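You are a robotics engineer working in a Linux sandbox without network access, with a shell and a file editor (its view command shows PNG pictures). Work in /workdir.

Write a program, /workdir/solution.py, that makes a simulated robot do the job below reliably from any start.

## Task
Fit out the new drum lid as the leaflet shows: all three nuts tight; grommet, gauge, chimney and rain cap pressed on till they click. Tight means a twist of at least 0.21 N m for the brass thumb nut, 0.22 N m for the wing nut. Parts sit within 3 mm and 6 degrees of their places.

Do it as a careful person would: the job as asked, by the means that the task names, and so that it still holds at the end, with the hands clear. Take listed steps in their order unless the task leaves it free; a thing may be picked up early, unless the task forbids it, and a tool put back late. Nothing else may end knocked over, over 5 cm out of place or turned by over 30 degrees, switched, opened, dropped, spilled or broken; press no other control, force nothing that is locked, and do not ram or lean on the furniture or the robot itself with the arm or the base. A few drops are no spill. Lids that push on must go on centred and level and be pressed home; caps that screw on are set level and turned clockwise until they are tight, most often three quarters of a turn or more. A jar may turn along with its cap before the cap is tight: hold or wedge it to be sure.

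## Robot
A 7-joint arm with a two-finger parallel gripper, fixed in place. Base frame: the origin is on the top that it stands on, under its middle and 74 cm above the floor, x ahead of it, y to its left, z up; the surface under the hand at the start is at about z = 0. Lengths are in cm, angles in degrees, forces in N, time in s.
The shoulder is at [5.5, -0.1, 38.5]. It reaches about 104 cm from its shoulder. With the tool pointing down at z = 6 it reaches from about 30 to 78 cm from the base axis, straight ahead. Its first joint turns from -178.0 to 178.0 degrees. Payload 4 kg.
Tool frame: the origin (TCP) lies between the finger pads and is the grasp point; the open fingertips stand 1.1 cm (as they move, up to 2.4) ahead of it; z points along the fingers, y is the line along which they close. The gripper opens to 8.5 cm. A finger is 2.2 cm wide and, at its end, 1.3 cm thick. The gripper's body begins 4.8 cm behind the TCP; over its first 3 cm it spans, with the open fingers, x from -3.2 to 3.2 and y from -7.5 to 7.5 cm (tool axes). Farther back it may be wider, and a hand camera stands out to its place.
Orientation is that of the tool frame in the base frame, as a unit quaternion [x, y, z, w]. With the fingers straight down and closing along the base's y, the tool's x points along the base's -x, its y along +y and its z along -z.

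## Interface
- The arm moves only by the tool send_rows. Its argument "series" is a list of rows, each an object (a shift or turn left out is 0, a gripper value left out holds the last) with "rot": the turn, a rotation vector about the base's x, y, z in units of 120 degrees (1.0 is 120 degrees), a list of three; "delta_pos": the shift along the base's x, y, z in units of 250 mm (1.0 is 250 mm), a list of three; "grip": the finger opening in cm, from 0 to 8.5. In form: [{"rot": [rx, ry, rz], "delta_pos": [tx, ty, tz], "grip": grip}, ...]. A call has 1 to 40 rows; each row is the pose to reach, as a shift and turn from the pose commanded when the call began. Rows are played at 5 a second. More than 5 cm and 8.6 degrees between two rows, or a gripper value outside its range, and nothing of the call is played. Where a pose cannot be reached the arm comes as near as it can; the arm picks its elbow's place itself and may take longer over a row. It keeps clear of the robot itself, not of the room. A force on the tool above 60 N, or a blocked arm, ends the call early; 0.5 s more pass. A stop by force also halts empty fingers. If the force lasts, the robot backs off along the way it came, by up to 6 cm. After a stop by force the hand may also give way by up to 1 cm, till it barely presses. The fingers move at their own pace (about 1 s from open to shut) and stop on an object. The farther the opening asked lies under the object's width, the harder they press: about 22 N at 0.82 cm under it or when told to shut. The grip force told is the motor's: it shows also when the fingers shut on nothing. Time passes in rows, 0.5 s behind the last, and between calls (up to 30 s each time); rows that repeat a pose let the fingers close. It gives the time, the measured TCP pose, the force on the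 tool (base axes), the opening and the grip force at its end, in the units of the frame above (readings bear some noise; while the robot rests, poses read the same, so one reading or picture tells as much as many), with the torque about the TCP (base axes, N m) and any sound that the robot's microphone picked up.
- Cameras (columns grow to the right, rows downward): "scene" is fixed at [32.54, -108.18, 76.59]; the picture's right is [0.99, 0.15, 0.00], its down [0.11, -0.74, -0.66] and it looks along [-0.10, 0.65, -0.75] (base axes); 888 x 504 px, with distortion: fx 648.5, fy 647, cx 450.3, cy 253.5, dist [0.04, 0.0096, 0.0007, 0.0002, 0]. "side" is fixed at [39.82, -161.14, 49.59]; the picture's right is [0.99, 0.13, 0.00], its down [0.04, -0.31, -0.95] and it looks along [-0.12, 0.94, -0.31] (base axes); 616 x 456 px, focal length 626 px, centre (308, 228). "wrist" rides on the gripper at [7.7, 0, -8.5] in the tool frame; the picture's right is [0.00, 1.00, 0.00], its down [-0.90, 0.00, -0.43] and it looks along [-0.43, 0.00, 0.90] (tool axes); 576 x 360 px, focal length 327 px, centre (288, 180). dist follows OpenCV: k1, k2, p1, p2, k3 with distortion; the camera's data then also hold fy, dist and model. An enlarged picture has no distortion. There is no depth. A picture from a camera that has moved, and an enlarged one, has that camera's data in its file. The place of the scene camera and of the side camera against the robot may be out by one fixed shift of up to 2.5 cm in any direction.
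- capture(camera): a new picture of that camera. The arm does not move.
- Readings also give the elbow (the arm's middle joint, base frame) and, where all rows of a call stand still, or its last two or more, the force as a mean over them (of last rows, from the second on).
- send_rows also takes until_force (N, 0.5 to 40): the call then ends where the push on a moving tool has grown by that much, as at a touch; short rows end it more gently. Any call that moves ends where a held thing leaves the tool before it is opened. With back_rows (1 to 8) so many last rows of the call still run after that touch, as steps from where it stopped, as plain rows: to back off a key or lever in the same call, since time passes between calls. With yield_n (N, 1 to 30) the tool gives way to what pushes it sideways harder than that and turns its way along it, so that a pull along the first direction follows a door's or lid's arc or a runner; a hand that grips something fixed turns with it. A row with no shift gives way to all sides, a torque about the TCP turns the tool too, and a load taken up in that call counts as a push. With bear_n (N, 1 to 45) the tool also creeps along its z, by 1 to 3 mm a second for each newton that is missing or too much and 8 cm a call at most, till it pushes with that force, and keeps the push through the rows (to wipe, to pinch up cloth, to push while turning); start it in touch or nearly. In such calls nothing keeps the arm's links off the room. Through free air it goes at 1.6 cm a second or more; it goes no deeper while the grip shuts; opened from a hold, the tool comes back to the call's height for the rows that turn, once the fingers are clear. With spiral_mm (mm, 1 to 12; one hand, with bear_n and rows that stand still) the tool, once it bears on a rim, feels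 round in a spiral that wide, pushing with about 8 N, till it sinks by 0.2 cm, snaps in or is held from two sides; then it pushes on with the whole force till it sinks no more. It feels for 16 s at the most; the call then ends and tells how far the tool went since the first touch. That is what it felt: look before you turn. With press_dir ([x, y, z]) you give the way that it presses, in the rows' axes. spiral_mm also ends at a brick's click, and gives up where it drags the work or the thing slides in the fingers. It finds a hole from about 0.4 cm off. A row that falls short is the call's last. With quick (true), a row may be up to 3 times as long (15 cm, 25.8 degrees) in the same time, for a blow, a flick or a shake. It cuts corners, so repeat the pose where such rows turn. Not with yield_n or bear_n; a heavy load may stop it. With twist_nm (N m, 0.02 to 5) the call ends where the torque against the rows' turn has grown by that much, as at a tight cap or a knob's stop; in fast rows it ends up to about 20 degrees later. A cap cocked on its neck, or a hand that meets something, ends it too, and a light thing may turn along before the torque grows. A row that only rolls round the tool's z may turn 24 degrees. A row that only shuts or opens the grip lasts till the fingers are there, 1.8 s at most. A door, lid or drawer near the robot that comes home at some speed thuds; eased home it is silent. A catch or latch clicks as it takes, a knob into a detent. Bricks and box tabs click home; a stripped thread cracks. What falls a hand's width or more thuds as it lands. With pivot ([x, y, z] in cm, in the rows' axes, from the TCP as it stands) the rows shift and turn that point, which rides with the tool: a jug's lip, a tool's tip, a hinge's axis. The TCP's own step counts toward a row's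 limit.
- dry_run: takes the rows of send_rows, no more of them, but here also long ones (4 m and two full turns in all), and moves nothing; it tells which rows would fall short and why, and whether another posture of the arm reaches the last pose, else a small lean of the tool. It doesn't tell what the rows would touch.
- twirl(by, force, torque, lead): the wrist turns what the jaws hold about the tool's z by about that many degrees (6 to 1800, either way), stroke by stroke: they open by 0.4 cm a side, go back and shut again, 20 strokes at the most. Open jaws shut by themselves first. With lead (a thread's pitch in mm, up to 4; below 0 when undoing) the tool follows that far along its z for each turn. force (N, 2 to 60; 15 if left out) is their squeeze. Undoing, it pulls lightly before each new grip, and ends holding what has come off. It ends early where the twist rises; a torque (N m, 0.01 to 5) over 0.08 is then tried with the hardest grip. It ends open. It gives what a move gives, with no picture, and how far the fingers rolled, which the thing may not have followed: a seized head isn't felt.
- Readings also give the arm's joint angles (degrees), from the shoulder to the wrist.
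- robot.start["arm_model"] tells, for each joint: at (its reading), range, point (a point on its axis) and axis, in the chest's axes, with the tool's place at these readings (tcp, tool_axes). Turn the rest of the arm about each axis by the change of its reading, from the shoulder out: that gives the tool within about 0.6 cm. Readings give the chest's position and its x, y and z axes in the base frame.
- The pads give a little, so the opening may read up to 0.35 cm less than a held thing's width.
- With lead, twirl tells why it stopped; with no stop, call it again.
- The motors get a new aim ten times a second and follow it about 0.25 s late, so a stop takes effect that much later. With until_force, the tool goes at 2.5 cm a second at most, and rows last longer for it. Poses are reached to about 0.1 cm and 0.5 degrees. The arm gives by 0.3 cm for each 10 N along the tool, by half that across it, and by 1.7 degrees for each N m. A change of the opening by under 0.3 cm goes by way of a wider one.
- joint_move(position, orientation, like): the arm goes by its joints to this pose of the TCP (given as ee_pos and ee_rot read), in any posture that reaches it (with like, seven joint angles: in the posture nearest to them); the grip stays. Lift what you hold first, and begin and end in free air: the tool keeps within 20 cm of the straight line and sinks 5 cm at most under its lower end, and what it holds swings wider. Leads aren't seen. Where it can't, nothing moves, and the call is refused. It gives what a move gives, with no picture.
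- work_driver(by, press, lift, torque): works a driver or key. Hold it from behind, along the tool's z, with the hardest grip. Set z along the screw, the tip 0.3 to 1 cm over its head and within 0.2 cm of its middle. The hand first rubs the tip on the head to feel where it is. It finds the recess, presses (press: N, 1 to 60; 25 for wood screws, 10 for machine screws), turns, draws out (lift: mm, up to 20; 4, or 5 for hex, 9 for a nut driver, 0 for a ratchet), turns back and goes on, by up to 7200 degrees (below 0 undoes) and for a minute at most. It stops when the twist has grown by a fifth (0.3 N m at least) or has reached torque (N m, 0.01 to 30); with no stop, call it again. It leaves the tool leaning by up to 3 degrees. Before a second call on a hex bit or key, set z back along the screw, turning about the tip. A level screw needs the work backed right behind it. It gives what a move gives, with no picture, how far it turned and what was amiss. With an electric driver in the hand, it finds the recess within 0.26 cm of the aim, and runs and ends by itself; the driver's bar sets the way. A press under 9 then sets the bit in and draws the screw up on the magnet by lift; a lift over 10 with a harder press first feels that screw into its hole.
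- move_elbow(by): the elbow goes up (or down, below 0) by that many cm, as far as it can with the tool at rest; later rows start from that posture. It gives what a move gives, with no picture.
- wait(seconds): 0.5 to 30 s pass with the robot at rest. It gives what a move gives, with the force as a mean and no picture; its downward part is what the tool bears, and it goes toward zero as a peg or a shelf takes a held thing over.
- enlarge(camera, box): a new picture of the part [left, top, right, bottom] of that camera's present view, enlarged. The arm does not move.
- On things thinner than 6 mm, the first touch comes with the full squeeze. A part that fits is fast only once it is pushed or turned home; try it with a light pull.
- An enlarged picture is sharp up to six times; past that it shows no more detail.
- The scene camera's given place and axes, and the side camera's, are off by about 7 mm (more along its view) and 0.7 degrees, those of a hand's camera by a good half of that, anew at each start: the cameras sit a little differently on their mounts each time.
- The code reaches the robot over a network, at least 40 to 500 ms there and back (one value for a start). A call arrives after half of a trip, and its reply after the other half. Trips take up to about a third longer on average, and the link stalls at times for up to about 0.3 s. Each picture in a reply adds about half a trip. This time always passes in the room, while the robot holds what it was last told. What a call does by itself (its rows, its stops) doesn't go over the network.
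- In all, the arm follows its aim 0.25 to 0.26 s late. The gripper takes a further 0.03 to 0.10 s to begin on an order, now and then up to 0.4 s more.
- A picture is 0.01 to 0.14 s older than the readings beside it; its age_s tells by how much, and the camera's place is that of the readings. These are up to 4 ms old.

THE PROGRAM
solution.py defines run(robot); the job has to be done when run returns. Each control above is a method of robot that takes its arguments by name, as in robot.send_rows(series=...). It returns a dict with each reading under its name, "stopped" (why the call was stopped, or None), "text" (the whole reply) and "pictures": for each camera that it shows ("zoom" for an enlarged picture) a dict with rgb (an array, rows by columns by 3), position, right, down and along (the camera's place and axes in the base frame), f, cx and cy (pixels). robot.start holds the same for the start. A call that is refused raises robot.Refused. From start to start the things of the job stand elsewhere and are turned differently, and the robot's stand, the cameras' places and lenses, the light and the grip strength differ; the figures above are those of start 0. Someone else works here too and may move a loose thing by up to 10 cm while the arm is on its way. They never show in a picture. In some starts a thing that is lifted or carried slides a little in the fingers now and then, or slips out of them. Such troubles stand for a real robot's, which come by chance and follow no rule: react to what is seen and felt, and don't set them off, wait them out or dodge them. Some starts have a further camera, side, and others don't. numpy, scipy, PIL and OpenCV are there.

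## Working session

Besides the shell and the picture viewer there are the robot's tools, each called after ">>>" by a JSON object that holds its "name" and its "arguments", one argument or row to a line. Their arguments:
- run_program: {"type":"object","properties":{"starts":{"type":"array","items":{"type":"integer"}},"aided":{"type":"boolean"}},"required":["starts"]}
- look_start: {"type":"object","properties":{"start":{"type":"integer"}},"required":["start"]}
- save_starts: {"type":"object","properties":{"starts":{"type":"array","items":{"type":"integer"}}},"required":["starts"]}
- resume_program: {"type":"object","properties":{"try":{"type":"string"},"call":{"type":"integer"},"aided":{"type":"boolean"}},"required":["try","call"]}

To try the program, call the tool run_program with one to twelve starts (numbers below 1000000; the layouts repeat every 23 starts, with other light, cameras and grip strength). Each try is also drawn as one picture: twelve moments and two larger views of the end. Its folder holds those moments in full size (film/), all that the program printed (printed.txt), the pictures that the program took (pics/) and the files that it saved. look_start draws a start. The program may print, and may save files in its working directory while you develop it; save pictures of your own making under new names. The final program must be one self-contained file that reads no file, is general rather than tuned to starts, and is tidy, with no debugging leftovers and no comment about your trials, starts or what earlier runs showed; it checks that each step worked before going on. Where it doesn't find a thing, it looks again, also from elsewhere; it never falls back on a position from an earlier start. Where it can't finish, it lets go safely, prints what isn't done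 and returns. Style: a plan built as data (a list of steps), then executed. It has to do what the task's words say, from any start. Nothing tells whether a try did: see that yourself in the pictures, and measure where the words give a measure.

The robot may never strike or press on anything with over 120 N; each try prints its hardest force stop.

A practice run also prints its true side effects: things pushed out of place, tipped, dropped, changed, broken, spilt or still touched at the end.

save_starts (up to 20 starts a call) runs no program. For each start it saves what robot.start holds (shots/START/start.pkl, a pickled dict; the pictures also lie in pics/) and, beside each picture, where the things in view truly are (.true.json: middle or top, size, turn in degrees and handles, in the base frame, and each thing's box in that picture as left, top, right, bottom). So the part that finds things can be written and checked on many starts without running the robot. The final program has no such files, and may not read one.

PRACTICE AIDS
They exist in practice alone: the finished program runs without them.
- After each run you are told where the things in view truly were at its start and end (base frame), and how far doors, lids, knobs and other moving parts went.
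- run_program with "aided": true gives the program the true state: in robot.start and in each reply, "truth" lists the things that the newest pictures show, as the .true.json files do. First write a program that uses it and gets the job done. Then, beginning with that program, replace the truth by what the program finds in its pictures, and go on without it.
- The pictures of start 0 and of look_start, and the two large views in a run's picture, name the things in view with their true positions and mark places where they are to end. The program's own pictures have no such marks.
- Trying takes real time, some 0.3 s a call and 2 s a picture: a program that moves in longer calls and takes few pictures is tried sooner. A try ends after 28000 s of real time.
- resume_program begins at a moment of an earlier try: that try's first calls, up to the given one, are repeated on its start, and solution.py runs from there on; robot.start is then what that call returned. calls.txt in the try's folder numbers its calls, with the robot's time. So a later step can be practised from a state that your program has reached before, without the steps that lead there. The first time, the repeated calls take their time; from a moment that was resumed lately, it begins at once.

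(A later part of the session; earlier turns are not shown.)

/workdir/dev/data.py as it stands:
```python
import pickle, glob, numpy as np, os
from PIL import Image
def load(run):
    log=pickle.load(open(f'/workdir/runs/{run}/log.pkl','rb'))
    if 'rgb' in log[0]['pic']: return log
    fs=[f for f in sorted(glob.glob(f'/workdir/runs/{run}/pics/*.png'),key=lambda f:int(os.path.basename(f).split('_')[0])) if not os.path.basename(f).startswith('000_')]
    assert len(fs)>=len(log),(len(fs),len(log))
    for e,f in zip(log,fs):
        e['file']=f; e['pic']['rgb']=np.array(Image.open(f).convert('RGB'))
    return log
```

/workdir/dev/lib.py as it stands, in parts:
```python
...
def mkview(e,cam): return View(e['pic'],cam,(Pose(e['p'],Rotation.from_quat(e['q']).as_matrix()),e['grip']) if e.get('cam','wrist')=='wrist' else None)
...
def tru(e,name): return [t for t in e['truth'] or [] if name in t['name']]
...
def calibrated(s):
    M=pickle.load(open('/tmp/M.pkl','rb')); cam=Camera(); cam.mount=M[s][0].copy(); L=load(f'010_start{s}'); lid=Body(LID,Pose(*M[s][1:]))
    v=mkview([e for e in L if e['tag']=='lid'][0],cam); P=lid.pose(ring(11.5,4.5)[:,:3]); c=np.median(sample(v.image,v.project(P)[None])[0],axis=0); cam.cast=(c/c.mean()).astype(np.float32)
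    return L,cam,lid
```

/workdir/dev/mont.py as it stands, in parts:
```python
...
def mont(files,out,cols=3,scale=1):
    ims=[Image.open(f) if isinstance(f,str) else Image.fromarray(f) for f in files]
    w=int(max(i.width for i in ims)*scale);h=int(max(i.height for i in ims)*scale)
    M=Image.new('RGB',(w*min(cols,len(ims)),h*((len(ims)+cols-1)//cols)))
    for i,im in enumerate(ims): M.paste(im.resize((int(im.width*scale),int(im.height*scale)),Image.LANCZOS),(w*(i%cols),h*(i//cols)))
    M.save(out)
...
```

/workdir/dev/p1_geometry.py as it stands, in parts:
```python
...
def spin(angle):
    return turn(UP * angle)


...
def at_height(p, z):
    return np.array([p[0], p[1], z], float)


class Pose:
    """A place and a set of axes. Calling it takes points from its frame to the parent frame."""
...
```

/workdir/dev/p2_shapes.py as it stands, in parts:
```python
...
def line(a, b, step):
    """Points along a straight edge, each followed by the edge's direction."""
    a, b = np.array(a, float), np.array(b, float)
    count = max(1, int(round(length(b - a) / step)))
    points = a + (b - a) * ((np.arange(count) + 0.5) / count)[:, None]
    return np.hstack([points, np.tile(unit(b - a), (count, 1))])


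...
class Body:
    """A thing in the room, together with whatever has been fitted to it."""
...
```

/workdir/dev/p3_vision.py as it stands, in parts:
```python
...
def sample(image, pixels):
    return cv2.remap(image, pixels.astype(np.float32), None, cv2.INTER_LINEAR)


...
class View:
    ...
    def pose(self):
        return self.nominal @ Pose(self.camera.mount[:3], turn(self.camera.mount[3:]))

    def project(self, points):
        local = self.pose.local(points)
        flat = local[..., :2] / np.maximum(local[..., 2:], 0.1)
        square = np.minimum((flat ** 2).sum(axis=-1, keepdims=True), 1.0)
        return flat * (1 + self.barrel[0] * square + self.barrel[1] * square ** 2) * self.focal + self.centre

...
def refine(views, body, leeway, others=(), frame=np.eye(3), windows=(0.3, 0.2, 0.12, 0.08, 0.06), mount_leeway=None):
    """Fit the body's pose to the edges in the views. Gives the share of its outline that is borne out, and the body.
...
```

View /workdir/start0/pics/000_scene.png

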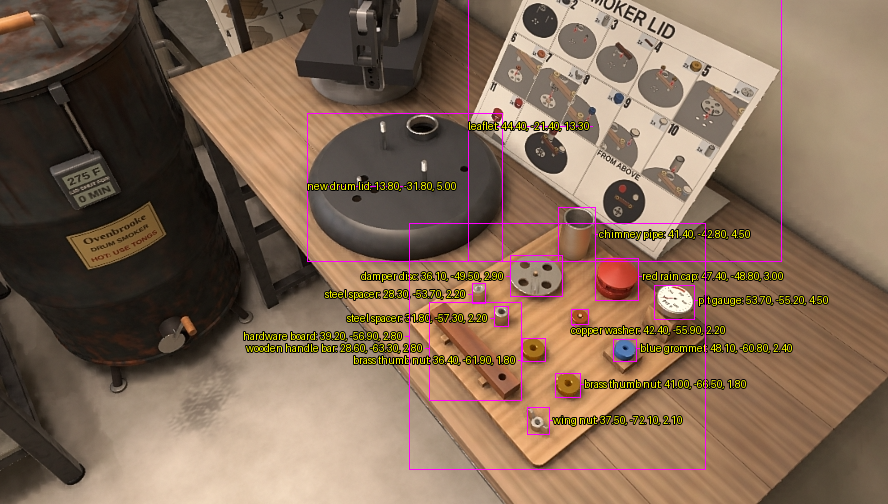

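```bash
cd /workdir; cat dev/t1.py; cat dev/t6.py; cat dev/t7.py; cat dev/t3.py; cat dev/mont.py
```

```text
from lib import *
M={}
for s in range(1,9):
    L=load(f'010_start{s}'); cam=Camera(); V=[mkview(e,cam) for e in L if e['tag']=='lid']; t0=time.time()
    c0=np.array([17,-36,4.5]); P=Patch(V[1],'black',c0,26,.2)
    c=[P.slide(Body(LID,Pose(at_height(c0,0),spin(a))),8) for a in range(0,360,3)]
    c.sort(key=lambda x:-x[0]); lid=c[0][1]
    print(s,[(round(x[0],2),round(bearing(x[1].pose.axes[:,0]))) for x in c[:5]],round(time.time()-t0,1))
    q,lid=refine(V,lid,[1,1,.03,0,0,3],windows=(1.0,.7,.5,.3,.2,.12,.1),mount_leeway=[.5]*6)
    print('   q',round(q,2),lid.pose.place,round(bearing(lid.pose.axes[:,0]),1),tru(L[0],'lid')[0]['yaw'],cam.mount,round(time.time()-t0,1))
    M[s]=(cam.mount,lid.pose.place,lid.pose.axes)
    if s in(1,8): mont([draw(v,[lid]) for v in V],f'/tmp/l{s}.png',2,.8)
pickle.dump(M,open('/tmp/M.pkl','wb'))
from lib import *
import json,glob
ims=[]
for s in (0,1,2,3,4,5,6,7,8,9,11):
    st=pickle.load(open(f'../shots/{s}/start.pkl','rb')); v=View(st['pictures']['scene'],Camera())
    T=json.load(open(glob.glob(f'../shots/{s}/**/*scene.true.json',recursive=True)[0])); T=T if isinstance(T,list) else T.get('things',T)
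    B=[]
    for n,sh in (('new drum lid',LID_BLANK),('hardware board',BOARD),('leaflet',LEAFLET)):
        t=[t for t in T if t['name']==n]; t0=time.time()
        c=np.array([30.,-20,0]) if sh is LID_BLANK else B[0].pose.place
        f=scan(v,sh,upright_postures(sh)[::2 if sh is LEAFLET else 1],c,60 if sh is LID_BLANK else 45,.7 if sh is LEAFLET else .5); B.append(f[0])
        P=Patch(v,sh.colour,c+UP*min(5,sh.high[2]),90,.7 if sh is LEAFLET else .5); sc=[P.score(b) for b in f]; alt=[x for x,b in zip(sc,f) if length(b.middle-f[0].middle)>15]
        print(s,n,f[0].pose.place,round(bearing(f[0].pose.axes[:,0])),t and (t[0]['centre'],t[0].get('yaw')),round(sc[0],2),np.round(alt[:1],2),round(time.time()-t0,1))
    ims.append(draw(v,B,k=1))
mont(ims,'/tmp/a.png',3,.6)
from lib import *
ims=[]
for s in range(1,9):
    L,cam,lid=calibrated(s); V=[mkview(e,cam) for e in L if e['tag']=='board'][::-1]; B=[]
    t0=time.time(); c=np.array([41.,-55,0])
    g=scan(V[0],BOARD,upright_postures(BOARD),c,8,.3)[0]; q,b=refine(V,g,[1,1,0,0,0,3],windows=(1,.6,.3,.15)); print(s,'board',round(q,2),b.pose.place,round(bearing(b.pose.axes[:,0]),1),round(time.time()-t0,1))
    for n,sh in SH.items():
        t0=time.time(); G=scan(V[0],sh,upright_postures(sh),b.pose.place+UP*1.5,20,.1); t1=time.time(); F=pin_down(V,G,[],.1,6)
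        T=tru(L[6],n); out=[]
        for q,f in F[:4]:
            t=min(T,key=lambda t:length(np.array(t['centre'])-f.middle)) if T else None
            ok=t and length(np.array(t['centre'])-f.middle)<1
            out.append(f"{q:.2f}"+(f"*{f.middle-t['centre']} t{f.pose.tilt:.0f} y{bearing(f.pose.axes[:,0]):.0f}" if ok else f"({f.middle[0]:.0f},{f.middle[1]:.0f})"))
        print('  ',n,s,*out,'time %.1f %.1f'%(t1-t0,time.time()-t1))
    if s==3: break
from lib import *
ims={}
for s in range(1,9):
    L,cam,lid=calibrated(s)
    for i,e in enumerate(L):
        if not e['tag'].startswith('near1'): continue
        n=e['tag'][6:]; V=[mkview(x,cam) for x in L[i:i+2]]; T=tru(L[i+1],n) or tru(L[5],n)
        if not T: continue
        t=min(T,key=lambda t:np.linalg.norm(np.array(t['centre'][:2])-L[i+1]['p'][:2]))
        if t['tilt']>2: continue
        b=Body(SH[n],Pose(at_height(t['centre'],t['foot_top_z'][0]),spin(t['yaw'])))
        q,f=refine(V,b,[.5,.5,.5,3,3,5 if b.shape.period else 0])
        line_=f'{n:8s} {s} q {q:.2f} {f.pose.place-b.pose.place} {rotvec_of(f.pose.axes@b.pose.axes.T)[:2]}'
        q,f=refine(V,b,[.5,.5,.5,0,0,5 if b.shape.period else 0])
        im=[draw(V[1],[f],crop=max(1.8,b.shape.size*.62))]
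        if L[i+2]['tag'].startswith('lifted') and L[i+2]['grip']>1:
            tr=open(f'/workdir/runs/010_start{s}/trace.txt').read().split('\n'); k=tr.index(f"picture {i+2} {L[i+2]['tag']}")
            p=np.array(eval(tr[k-2][tr[k-2].index('[',tr[k-2].index(' t ')):].split(' F ')[0]))
            v=mkview(L[i+2],cam); tool=v.hand[0]; held=Pose(p,tool.axes).inverse()@f.pose
            q,g=refine([v],Body(b.shape,tool@held),[.2,.1,.2,.5,3,1 if b.shape.period else 0],frame=tool.axes)
            h2=tool.inverse()@g.pose
            line_+=f' | hand q {q:.2f} pred {held.place} diff {h2.place-held.place} tilt {rotvec_of(h2.axes@held.axes.T)[1]:.1f}'
            im.append(draw(v,[g],crop=max(1.8,b.shape.size*.62)))
        print(line_)
        if len(im)==2 or n not in ims: ims[n]=(im*2)[:2]
mont(sum((ims[n] for n in SH),[]),'/tmp/a.png',5,.95)
import sys
from PIL import Image
def mont(files,out,cols=3,scale=1):
    ims=[Image.open(f) if isinstance(f,str) else Image.fromarray(f) for f in files]
    w=int(max(i.width for i in ims)*scale);h=int(max(i.height for i in ims)*scale)
    M=Image.new('RGB',(w*min(cols,len(ims)),h*((len(ims)+cols-1)//cols)))
    for i,im in enumerate(ims): M.paste(im.resize((int(im.width*scale),int(im.height*scale)),Image.LANCZOS),(w*(i%cols),h*(i//cols)))
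    M.save(out)
if __name__=='__main__': mont(sys.argv[3:],sys.argv[1],int(sys.argv[2]))
```

```bash
cd /workdir; ls runs/009_start23 runs/008_start23; cat runs/009_start23/printed.txt | cut -c1-220 | head -80; head -30 runs/010_start2/trace.txt | cut -c1-260
```

```text
runs/008_start23:
calls.txt
film
film.png
log.pkl
pics
printed.txt
solution.py

runs/009_start23:
calls.txt
film
film.png
log.pkl
pics
printed.txt
solution.py
fetch steel spacer [28.3, -53.7, 2.2] 0
   gripped 1.81 [0.   0.09 0.05]
   over [-0.04  0.05 13.8 ]
go p [  9.76 -27.48   8.06] err [-0.07  0.02  0.32] stopped in row 32: the force on the tool changed by as much as was asked; the commanded pose now lies on the r F [0.0, 0.4, 0.7] [0.01, 0.02, 0.01] g 1.81 26.4 t 28.0 {
   foot at 4.567900211696918
    T steel spacer [9.8, -27.5, 5.7] -45.0 0 [4.5, 6.9]
    T steel spacer [9.8, -27.5, 5.7] -45.0 0 [4.5, 6.9]
fetch steel spacer [31.8, -57.3, 2.2] 0
   gripped 1.8 [ 0.01 -0.06  0.01]
   over [ 0.   -0.02 13.82]
go p [ 17.85 -36.     8.  ] err [ 0.06 -0.05  0.25] stopped in row 32: the force on the tool changed by as much as was asked; the commanded pose now lies on the r F [0.3, 0.0, 0.2] [0.01, -0.01, 0.04] g 1.8 26.2 t 55.7 {
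   foot at 4.507900211696917
    T steel spacer [9.8, -27.5, 5.7] -45.0 0 [4.5, 6.9]
    T steel spacer [17.8, -36.0, 5.7] -45.0 0 [4.5, 6.9]
    T steel spacer [9.8, -27.5, 5.7] -45.0 0 [4.5, 6.9]
    T steel spacer [17.8, -36.0, 5.7] -45.0 0 [4.5, 6.9]
fetch wooden handle bar [28.6, -63.3, 2.8] 0
   gripped 2.63 [0.   0.01 0.05]
   over [-0.02 -0.05 12.8 ]
go p [ 13.84 -31.83   9.42] err [ 0.   -0.06  0.32] stopped in row 20: the force on the tool changed by as much as was asked; the commanded pose now lies on the r F [0.0, 0.0, 0.3] [0.0, -0.02, 0.07] g 2.63 27.0 t 81.3 {
   foot at 6.9631457505076195
    T wooden handle bar [13.9, -31.8, 7.7] -46.0 0 [6.9, 8.5]
    T wooden handle bar [13.9, -31.8, 7.7] -46.0 0 [6.9, 8.5]
fetch brass thumb nut [36.4, -61.9, 1.8] 0
   gripped 2.87 [ 0.08  0.   -0.06]
   over [ 0.05 -0.04 12.95]
go p [  9.84 -27.62  11.8 ] err [-0.    0.01  0.52] stopped in row 8: the force on the tool changed by as much as was asked; the commanded pose now lies on the ro F [-0.2, -0.8, -2.9] [-0.02, 0.03, -0.01] g 2.87 26.1 t 1
   foot at 9.163733505235935
    T brass thumb nut [9.8, -27.6, 10.0] -45.0 0 [9.2, 10.7]
go p [ 10.   -27.45  11.75] err [ 0.16  0.17 -0.05] stopped in row 4: it sank and bears again, or is held from two sides; the commanded pose is now the measured o F [4.3, 2.4, 0.8] [0.02, -0.08, 0.02] g 2.87 26.9 t 112.2
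    T brass thumb nut [10.0, -27.4, 10.0] -45.0 0 [9.2, 10.8]
twirl p [ 10.01 -27.44  11.44] err [0. 0. 0.]  F [-0.5, 0.2, 0.2] [0.02, -0.02, -0.03] g 4.4 0.0 t 161.7 {'mean force': [-0.22, -0.01, 0.05], 'fingers rolled': 720.0, 'strokes': 5}
    T brass thumb nut [10.0, -27.4, 9.8] -44.0 0 [9.0, 10.5]
twirl p [ 10.02 -27.36  11.24] err [0. 0. 0.]  F [1.2, 0.4, 0.0] [-0.01, -0.02, -0.02] g 4.4 0.0 t 221.1 {'mean force': [-0.03, -0.31, -0.21], 'fingers rolled': 720.0, 'strokes': 6}
    T brass thumb nut [10.0, -27.4, 9.5] -41.0 0 [8.8, 10.3]
twirl p [ 10.   -27.38  11.01] err [0. 0. 0.]  F [0.3, -0.1, 0.7] [0.0, 0.02, -0.02] g 4.45 0.1 t 280.8 {'mean force': [-0.05, 0.16, -0.15], 'fingers rolled': 720.0, 'strokes': 6}
    T brass thumb nut [10.0, -27.4, 9.3] -23.0 0 [8.5, 10.0]
twirl p [  9.98 -27.3   11.02] err [0. 0. 0.] the twist at the wrist rose to the torque asked for F [0.2, 0.5, 0.1] [0.0, 0.01, 0.02] g 4.1 0.0 t 295.8 {'mean force': [0.11, -0.21, 0.13], 'fingers rolled': 55.0, 'strokes
    T brass thumb nut [10.0, -27.4, 9.2] -84.0 0 [8.5, 10.0]
inger_force: 0.0
joint angles: [-45.2, 43.1, 49.6, 140.8, -78.4, 30.6, -79.1]
elbow: [26.08, -21.36, 68.82]
chest position: [-0.0, 0.01, 38.47]
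chest axes: [[1.0, 0.0, 0.0], [0.0, 1.0, 0.0], [0.0, 0.0, 1.0]]
fingers rolled: 55.0
strokes: 2
stopped: the twist at the wrist rose to the torque asked for
    T brass thumb nut [10.0, -27.4, 9.2] -84.0 0 [8.5, 10.0]
fetch damper disc [36.1, -49.5, 2.9] 0
   gripped 7.38 [0.04 0.03 0.03]
   over [-0.02 -0.01  8.69]
go p [  7.87 -37.56   8.21] err [ 0.   -0.11  2.79] stopped in row 4: the force on the tool changed by as much as was asked; the commanded pose now lies on the ro F [-0.9, -0.3, -0.1] [0.01, 0.0, 0.0] g 7.38 26.0 t 319.4
   foot at 6.926695702759442
    T damper disc [7.8, -37.6, 7.6] -46.0 0 [6.9, 8.2]
go p [  8.02 -37.2    6.03] err [ 0.15  0.36 -2.18] stopped in row 4: it sank and bears again, or is held from two sides; the commanded pose is now the measured o F [0.9, 0.2, 1.2] [-0.02, -0.01, 0.03] g 7.38 26.0 t 326.
    T damper disc [8.0, -37.3, 5.4] -46.0 2 [4.6, 6.2]
    T damper disc [8.0, -37.3, 5.2] -46.0 0 [4.5, 5.8]
fetch copper washer [42.4, -55.9, 2.2] 0
   gripped 2.22 [ 0.07  0.06 -0.04]
   over [0.08 0.   9.71]
go p [  8.03 -37.56   9.1 ] err [0.03 0.04 2.34] stopped in row 5: the force on the tool changed by as much as was asked; the commanded pose now lies on the ro F [-0.2, 0.1, 0.1] [-0.02, -0.02, 0.01] g 2.22 27.0 t 348.8 
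   foot at 6.8219721733686445
    T copper washer [8.0, -37.6, 7.1] -45.0 1 [6.9, 7.3]
go p [  7.98 -37.27   8.49] err [-0.05  0.29 -0.61] stopped in row 4: it sank and bears again, or is held from two sides; the commanded pose is now the measured o F [-1.2, -0.3, 0.7] [-0.02, -0.01, 0.01] g 2.22 26.9 t 35
    T copper washer [8.0, -37.3, 6.7] -38.0 36 [5.6, 7.8]
    T copper washer [8.0, -37.3, 5.0] -49.0 0 [4.8, 5.2]
fetch blue grommet [48.1, -60.8, 2.4] 0
   gripped 2.72 [ 0.03  0.18 -0.15]
   over [-0.02 -0.08  8.2 ]
go p [ 23.36 -30.8    7.39] err [-0.83  0.61  0.74] stopped in row 6: the force on the tool changed by as much as was asked; the commanded pose now lies on the ro F [0.5, 0.8, 0.8] [-0.01, -0.02, 0.0] g 2.61 27.2 t 384.2
   foot at 4.03314575050762
    T blue grommet [23.4, -30.9, 5.5] -44.0 1 [4.5, 6.5]
go p [ 23.51 -30.49   6.91] err [ 0.15  0.31 -0.48]  F [-9.6, -1.1, 9.5] [0.06, 0.02, 0.05] g 2.61 26.7 t 402.0 {'mean force': [-0.46, 0.52, 7.91], 'the tool went since the first touch': [0.12, 0.32, -0.45]}
   foot at 3.5531457505076203
    T blue grommet [23.5, -30.6, 5.0] -42.0 2 [4.0, 6.1]
go p [ 23.51 -30.54   6.88] err [ 0.   -0.05 -0.03]  F [-10.5, 0.9, 22.1] [0.26, -0.15, 0.09] g 2.61 26.7 t 404.0 {'mean force': [-9.35, 0.48, 19.29]}
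   foot at 3.52314575050762
    T blue grommet [23.6, -30.6, 5.0] -41.0 1 [4.0, 6.1]
go p [ 23.5  -30.54   6.88] err [-0.01  0.    0.  ]  F [-10.8, 1.4, 30.5] [0.31, -0.2, 0.07] g 2.61 26.9 t 406.0 {'mean force': [-10.1, 1.82, 29.4]}
   foot at 3.52314575050762
send_rows 1 {} t 0.8 [46.08, -28.81, 36.99] F [-0.09, 0.0, -0.07] [0.04, 0.02, -0.01] g 8.5 0.3 [-20.0, 27.7, 25.7, 78.9, -12.0, 76.1, -134.0]   []
send_rows 16 {} t 4.6 [25.13, -45.04, 34.1] F [-0.7, -0.9, 0.2] [0.01, -0.01, -0.02] g 8.5 0.0 [-64.3, 27.4, 4.6, 82.6, -2.4, 70.1, 9.1]   []
picture 0 
send_rows 12 {} t 7.8 [13.89, -35.11, 26.62] F [-0.28, 0.33, 0.03] [-0.01, 0.01, -0.01] g 8.5 0.1 [-42.2, 15.8, 28.5, 121.7, 10.3, 39.1, -75.4]   []
picture 1 lid
send_rows 11 {} t 10.7 [17.17, -40.72, 25.84] F [-0.02, -0.2, 0.26] [-0.01, -0.03, 0.03] g 8.5 0.1 [-73.3, 25.1, 2.1, 104.0, -1.2, 51.0, 8.8]   []
picture 2 lid
send_rows 11 {} t 13.7 [15.43, -34.67, 26.76] F [-0.16, 0.25, 0.11] [0.02, -0.01, -0.01] g 8.5 0.1 [-104.7, 19.0, -21.4, 116.3, -11.3, 45.7, 95.3]   []
picture 3 lid
send_rows 11 {} t 16.6 [14.13, -33.43, 14.96] F [0.04, 0.06, -0.43] [-0.01, -0.02, 0.01] g 8.5 0.2 [-88.1, 28.9, -10.9, 139.3, -36.3, -3.0, 48.6]   []
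picture 4 lid
send_rows 9 {} t 19.2 [32.09, -52.48, 30.33] F [0.42, -0.09, 0.68] [0.01, -0.01, -0.01] g 8.5 0.1 [-51.7, 29.4, 21.0, 93.1, -23.7, 39.5, 29.0]   []
picture 5 board
send_rows 5 {} t 21.0 [41.95, -58.73, 30.0] F [0.63, -0.48, -0.09] [0.02, -0.02, -0.02] g 8.5 0.0 [-47.8, 42.4, 22.4, 70.1, -22.9, 49.3, 18.7]   []
picture 6 board
send_rows 1 {} t 21.9 [41.95, -58.73, 30.01] F [0.12, 0.19, -0.19] [-0.03, -0.01, -0.01] g 8.5 0.1 [-47.8, 42.4, 22.4, 70.1, -23.0, 49.2, 18.7]   []
send_rows 7 {} t 23.9 [53.57, -48.46, 19.66] F [0.45, 0.53, -0.3] [0.01, -0.02, 0.0] g 6.73 0.0 [-36.5, 63.6, 30.2, 42.2, -27.3, 78.8, -33.5]   []
picture 7 near1 gauge
send_rows 4 {} t 26.0 [53.88, -55.07, 16.29] F [-0.18, -0.17, 0.31] [0.01, 0.01, -0.01] g 6.73 0.1 [-48.4, 81.6, 29.4, 2.9, -29.4, 95.9, -40.0]   []
picture 8 near2 gauge
send_rows 6 {} t 28.0 [53.68, -55.27, 8.66] F [0.0, 0.04, -0.14] [-0.04, 0.0, 0.0] g 6.73 0.1 [-46.3, 84.1, 32.3, 12.3, -32.0, 85.7, -37.0]   []
send_rows 3 {} t 29.2 [53.63, -55.23, 8.49] F [-0.02, 0.24, -0.02] [0.0, -0.01, -0.01] g 6.73 0.2 [-45.9, 83.2, 32.0, 15.2, -32.2, 84.0, -36.0]   []
send_rows 2 {} t 30.6 [53.63, -55.23, 8.49] F [-0.12, 0.14, -0.21] [-0.02, 0.01, 0.0] g 4.61 34.4 [-45.9, 83.2, 32.0, 15.2, -32.2, 84.0, -36.0]   []
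send_rows 5 {} t 32.2 [53.77, -55.0, 18.04] F [-0.3, 0.5, -0.1] [-0.01, -0.03, 0.0] g 4.61 34.8 [-48.3, 80.0, 32.5, 3.5, -32.5, 96.8, -39.8]   []
picture 9 lifted gauge
send_rows 17 {} t 36.9 [12.6, -34.31, 18.09] F [0.0, -0.6, -1.3] [-0.01, 0.0, 0.02] g 4.61 34.5 [-50.1, 30.6, 39.5, 123.6, -32.5, 36.5, 22.7]   []
picture 10 carried gauge
send_rows 8 {} t 39.2 [31.12, -43.22, 18.02] F [0.0, 0.6, -0.3] [-0.02, 0.02, -0.01] g 4.61 34.7 [-35.9, 45.0, 39.8, 94.2, -34.0, 53.6, -1.7]   []
picture 11 back gauge
send_rows 2 {} t 40.6 [31.09, -43.21, 18.04] F [-0.18, 0.15, 0.26] [0.03, 0.0, 0.02] g 5.71 0.0 [-35.9, 45.0, 39.8, 94.2, -34.0, 53.6, -1.7] thud  []
```

```bash
cd /workdir; python3 -c "
import pickle,numpy as np
for s in (0,1,2,3,4,5,6,7,8,9,11):
    st=pickle.load(open(f'shots/{s}/start.pkl','rb'))
    print(s,st['ee_pos'],st['ee_rot'],st['joint angles'],st['chest position'],st['chest axes'][0],list(st['pictures']))
print(st['arm_model']); print([k for k in st]); print(st['text'][:1500])
"; python3 - <<'E'
import json,glob
for s in (0,1,2):
    T=json.load(open(glob.glob(f'/workdir/shots/{s}/**/*scene.true.json',recursive=True)[0])); T=T if isinstance(T,list) else T.get('things',T)
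    print(s,[(t['name'],t['centre'],t.get('yaw')) for t in T])
E
```

```text
0 [14.85, -43.51, 32.09] [0.0, 1.0, 0.0, 0.0] [-75.9, 22.8, 3.9, 94.1, -1.7, 63.1, -99.7] [-0.01, 0.02, 38.46] [1.0, 0.0, 0.0] ['scene', 'wrist', 'side']
1 [4.04, -45.79, 36.87] [0.0, 1.0, 0.0, 0.0] [-89.8, 22.1, 4.2, 85.7, -1.6, 72.2, -85.9] [0.0, 0.0, 38.47] [1.0, -0.0002, 0.0] ['scene', 'wrist', 'side']
2 [46.07, -28.82, 36.99] [0.0, 1.0, 0.0, 0.0] [-20.0, 27.7, 25.7, 78.9, -12.0, 76.1, -134.0] [0.0, -0.02, 38.47] [1.0, -0.0002, 0.0] ['scene', 'wrist', 'side']
3 [20.32, -37.59, 34.34] [0.0, 1.0, 0.0, 0.0] [-65.3, 16.3, 5.1, 99.4, -1.6, 64.4, -109.0] [0.01, -0.01, 38.5] [1.0, -0.0002, 0.0] ['scene', 'wrist', 'side']
4 [44.56, -13.73, 35.78] [0.0, 1.0, 0.0, 0.0] [16.5, 20.4, 49.8, 97.5, -16.5, 69.8, -142.8] [0.01, -0.02, 38.48] [1.0, -0.0002, 0.0] ['scene', 'wrist', 'side']
5 [24.99, -46.15, 32.06] [0.0, 1.0, 0.0, 0.0] [-66.3, 29.7, 2.4, 82.8, -1.3, 67.6, -111.2] [-0.0, 0.02, 38.49] [1.0, -0.0002, 0.0] ['scene', 'wrist', 'side']
6 [46.66, -27.79, 33.25] [0.0, 1.0, 0.001, 0.001] [-21.1, 28.9, 21.4, 83.5, -10.9, 69.7, -136.2] [0.01, -0.0, 38.48] [1.0, -0.0002, 0.0] ['scene', 'wrist', 'side']
7 [-4.72, -45.73, 35.14] [0.0, 1.0, 0.0, 0.0] [-99.2, 24.4, 6.2, 85.6, -2.7, 70.2, -74.2] [-0.01, -0.0, 38.47] [1.0, -0.0002, 0.0] ['scene', 'wrist', 'side']
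8 [51.02, -18.73, 33.13] [0.0, 1.0, 0.0, 0.0] [-0.1, 30.2, 36.3, 85.1, -18.4, 70.7, -141.3] [-0.02, -0.02, 38.48] [1.0, -0.0002, 0.0] ['scene', 'wrist', 'side']
9 [12.27, -49.49, 35.85] [0.0, 1.0, 0.0, 0.0] [-71.3, 28.3, 18.8, 78.9, -9.1, 74.3, -89.5] [-0.01, 0.0, 38.47] [1.0, 0.0, 0.0] ['scene', 'wrist', 'side']
11 [42.18, -25.4, 29.84] [0.0, 1.0, 0.0, 0.0] [-20.7, 24.6, 20.6, 97.2, -9.7, 59.9, -135.5] [0.01, -0.0, 38.49] [1.0, -0.0002, 0.0] ['scene', 'wrist', 'side']
{'at': [-20.74, 24.61, 20.6, 97.24, -9.74, 59.91, -135.49], 'range': [[-175.0, 175.0], [-126.0, 126.0], [-175.0, 175.0], [2.0, 145.0], [-175.0, 175.0], [-117.0, 117.0], [-175.0, 175.0]], 'point': [[6.0, 0.0, -12.83], [5.81, -0.5, 0.0], [13.78, -4.2, 19.13], [22.37, -6.82, 38.17], [35.63, -18.98, 27.62], [42.18, -25.39, 22.31], [42.19, -25.38, 5.57]], 'axis': [[0.0, 0.0, 1.0], [0.3541, 0.9352, 0.0], [-0.3894, 0.1474, -0.9092], [0.6305, 0.7622, -0.1465], [-0.617, 0.6067, 0.5013], [0.7012, 0.713, 0.0], [0.0, 0.0, 1.0]], 'slides': [False, False, False, False, False, False, False], 'tcp': [42.19, -25.38, -8.64], 'tool_axes': [[-1.0, 0.0002, 0.0], [0.0002, 1.0, 0.0], [0.0, 0.0, -1.0]]}
['stopped', 'text', 't', 'ee_pos', 'ee_rot', 'ft_force', 'wrist_torque', 'grip_width', 'finger_force', 'joint angles', 'elbow', 'chest position', 'chest axes', 'pictures', 'arm_model']
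t: 0.0
ee_pos: [42.18, -25.4, 29.84]
ee_rot: [0.0, 1.0, 0.0, 0.0]
ft_force: [0.4, 0.3, 0.9]
wrist_torque: [0.0, 0.02, 0.01]
grip_width: 8.54
finger_force: 0.0
joint angles: [-20.7, 24.6, 20.6, 97.2, -9.7, 59.9, -135.5]
elbow: [22.22, -6.66, 76.62]
chest position: [0.01, -0.0, 38.49]
chest axes: [[1.0, -0.0002, 0.0], [0.0002, 1.0, 0.0], [0.0, 0.0, 1.0]]
0 [('new drum lid', [13.8, -31.8, 5.0], -46.0), ('steel spacer', [28.3, -53.7, 2.2], -45.0), ('steel spacer', [31.8, -57.3, 2.2], -45.0), ('wooden handle bar', [28.6, -63.3, 2.8], -45.0), ('damper disc', [36.1, -49.5, 2.9], -45.0), ('copper washer', [42.4, -55.9, 2.2], -45.0), ('brass thumb nut', [36.4, -61.9, 1.8], -45.0), ('brass thumb nut', [41.0, -66.5, 1.8], -45.0), ('wing nut', [37.5, -72.1, 2.1], -45.0), ('chimney pipe', [41.4, -42.8, 4.5], -45.0), ('red rain cap', [47.4, -48.8, 3.0], -45.0), ('blue grommet', [48.1, -60.8, 2.4], -45.0), ('pit gauge', [53.7, -55.2, 4.5], -45.0), ('hardware board', [39.2, -56.9, 2.8], -45.0), ('leaflet', [44.4, -21.4, 13.3], -41.0)]
1 [('new drum lid', [13.9, -33.3, 5.0], -46.0), ('steel spacer', [28.3, -53.7, 2.2], -45.0), ('steel spacer', [31.8, -57.3, 2.2], -45.0), ('wooden handle bar', [28.6, -63.3, 2.8], -45.0), ('damper disc', [36.1, -49.5, 2.9], -45.0), ('copper washer', [42.4, -55.9, 2.2], -45.0), ('brass thumb nut', [36.4, -61.9, 1.8], -45.0), ('brass thumb nut', [41.0, -66.5, 1.8], -45.0), ('wing nut', [37.5, -72.1, 2.1], -45.0), ('chimney pipe', [41.4, -42.8, 4.5], -45.0), ('red rain cap', [47.4, -48.8, 3.0], -45.0), ('blue grommet', [48.1, -60.8, 2.4], -45.0), ('pit gauge', [53.7, -55.2, 4.5], -45.0)]
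2 [('new drum lid', [14.6, -34.7, 5.0], -45.0), ('steel spacer', [28.3, -53.7, 2.2], -45.0), ('steel spacer', [31.8, -57.3, 2.2], -45.0), ('wooden handle bar', [28.6, -63.3, 2.8], -45.0), ('damper disc', [36.1, -49.5, 2.9], -45.0), ('copper washer', [42.4, -55.9, 2.2], -45.0), ('brass thumb nut', [36.4, -61.9, 1.8], -45.0), ('brass thumb nut', [41.0, -66.5, 1.8], -45.0), ('wing nut', [37.5, -72.1, 2.1], -45.0), ('chimney pipe', [41.4, -42.8, 4.5], -45.0), ('red rain cap', [47.4, -48.8, 3.0], -45.0), ('blue grommet', [48.1, -60.8, 2.4], -45.0), ('pit gauge', [53.7, -55.2, 4.5], -45.0), ('leaflet', [37.5, -16.4, 13.3], -44.0)]
```

```bash
cd /workdir; ls runs/010_start2/pics | head -40; python3 dev/mont.py /tmp/a.png 2 runs/010_start2/pics/$(ls runs/010_start2/pics | sort -n | grep -v ^000 | grep png | sed -n 3p) runs/010_start2/pics/$(ls runs/010_start2/pics | sort -n | grep -v ^000 | grep png | sed -n 5p) runs/010_start2/pics/$(ls runs/010_start2/pics | sort -n | grep -v ^000 | grep png | sed -n 6p) runs/010_start2/pics/$(ls runs/010_start2/pics | sort -n | grep -v ^000 | grep png | sed -n 7p)
```

```text
000_scene.json
000_scene.png
000_side.json
000_side.png
000_wrist.json
000_wrist.png
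003_scene.json
003_scene.png
005_wrist.json
005_wrist.png
008_wrist.json
008_wrist.png
010_wrist.json
010_wrist.png
013_wrist.json
013_wrist.png
015_wrist.json
015_wrist.png
017_wrist.json
017_wrist.png
021_zoom.json
021_zoom.png
023_zoom.json
023_zoom.png
029_zoom.json
029_zoom.png
032_zoom.json
032_zoom.png
034_zoom.json
034_zoom.png
040_zoom.json
040_zoom.png
042_zoom.json
042_zoom.png
048_zoom.json
048_zoom.png
051_zoom.json
051_zoom.png
054_zoom.json
054_zoom.png
```

View /tmp/a.png

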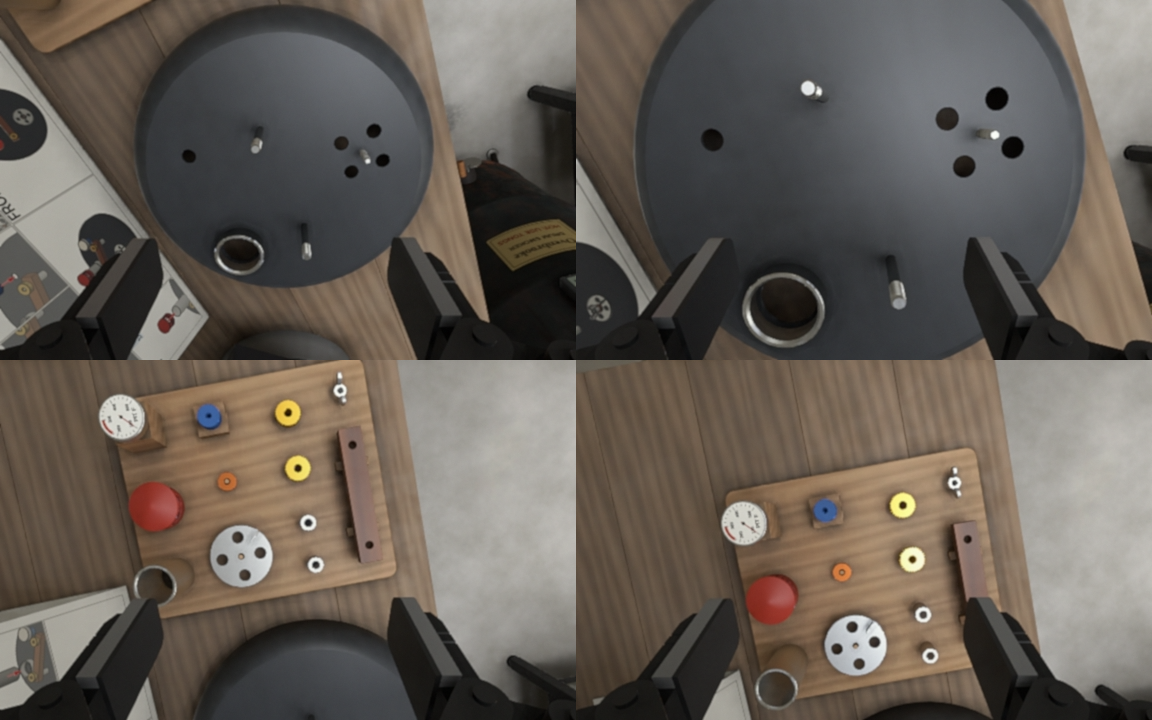

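```bash
cd /workdir/dev; ls /tmp/M.pkl || python3 t1.py | tail -2; cat > t8.py <<'E'
from lib import *
ims=[]
def rect(v,pose,z,half,n=450):
    x,y=np.meshgrid(np.linspace(-half,half,n),np.linspace(half,-half,n))
    im=sample(v.image,v.project(pose(np.dstack([x,y,0*x+z])))).clip(0,255).astype(np.uint8).copy()
    for k in range(-int(half),int(half)+1):
        u=int((k+half)/(2*half)*(n-1)); cv2.line(im,(u,0),(u,8),(0,255,0)); cv2.line(im,(0,u),(8,u),(0,255,0))
    return im
for s in range(1,9):
    L,cam,lid=calibrated(s)
    for i,e in enumerate(L):
        if e['tag']=='near1 gauge' and len(ims)<3:
            V=[mkview(x,cam) for x in L[i:i+2]]; t=tru(L[6],'gauge')[0]
            q,f=refine(V,Body(GAUGE,Pose(at_height(t['centre'],1.4),spin(-45))),[.5,.5,.5,0,0,0]); ims.append(rect(V[0],f.pose,6.1,2.5))
L,cam,lid=calibrated(2)
e=[e for e in L if e['tag']=='board']
ims.append(rect(mkview(e[1],cam),Pose([39.2,-56.9,0],spin(-45)),1.0,17))
e=[e for e in L if e['tag']=='after']
ims.append(rect(mkview(e[3],cam),Pose([39.2,-56.9,0],spin(-45)),1.0,17))
L,cam,lid=calibrated(4);e=[e for e in L if e['tag']=='after']
ims.append(rect(mkview(e[3],cam),Pose([39.2,-56.9,0],spin(-45)),1.0,17))
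mont(ims,'/tmp/a.png',3,1)
E
python3 t8.py
```

```text
/tmp/M.pkl
```

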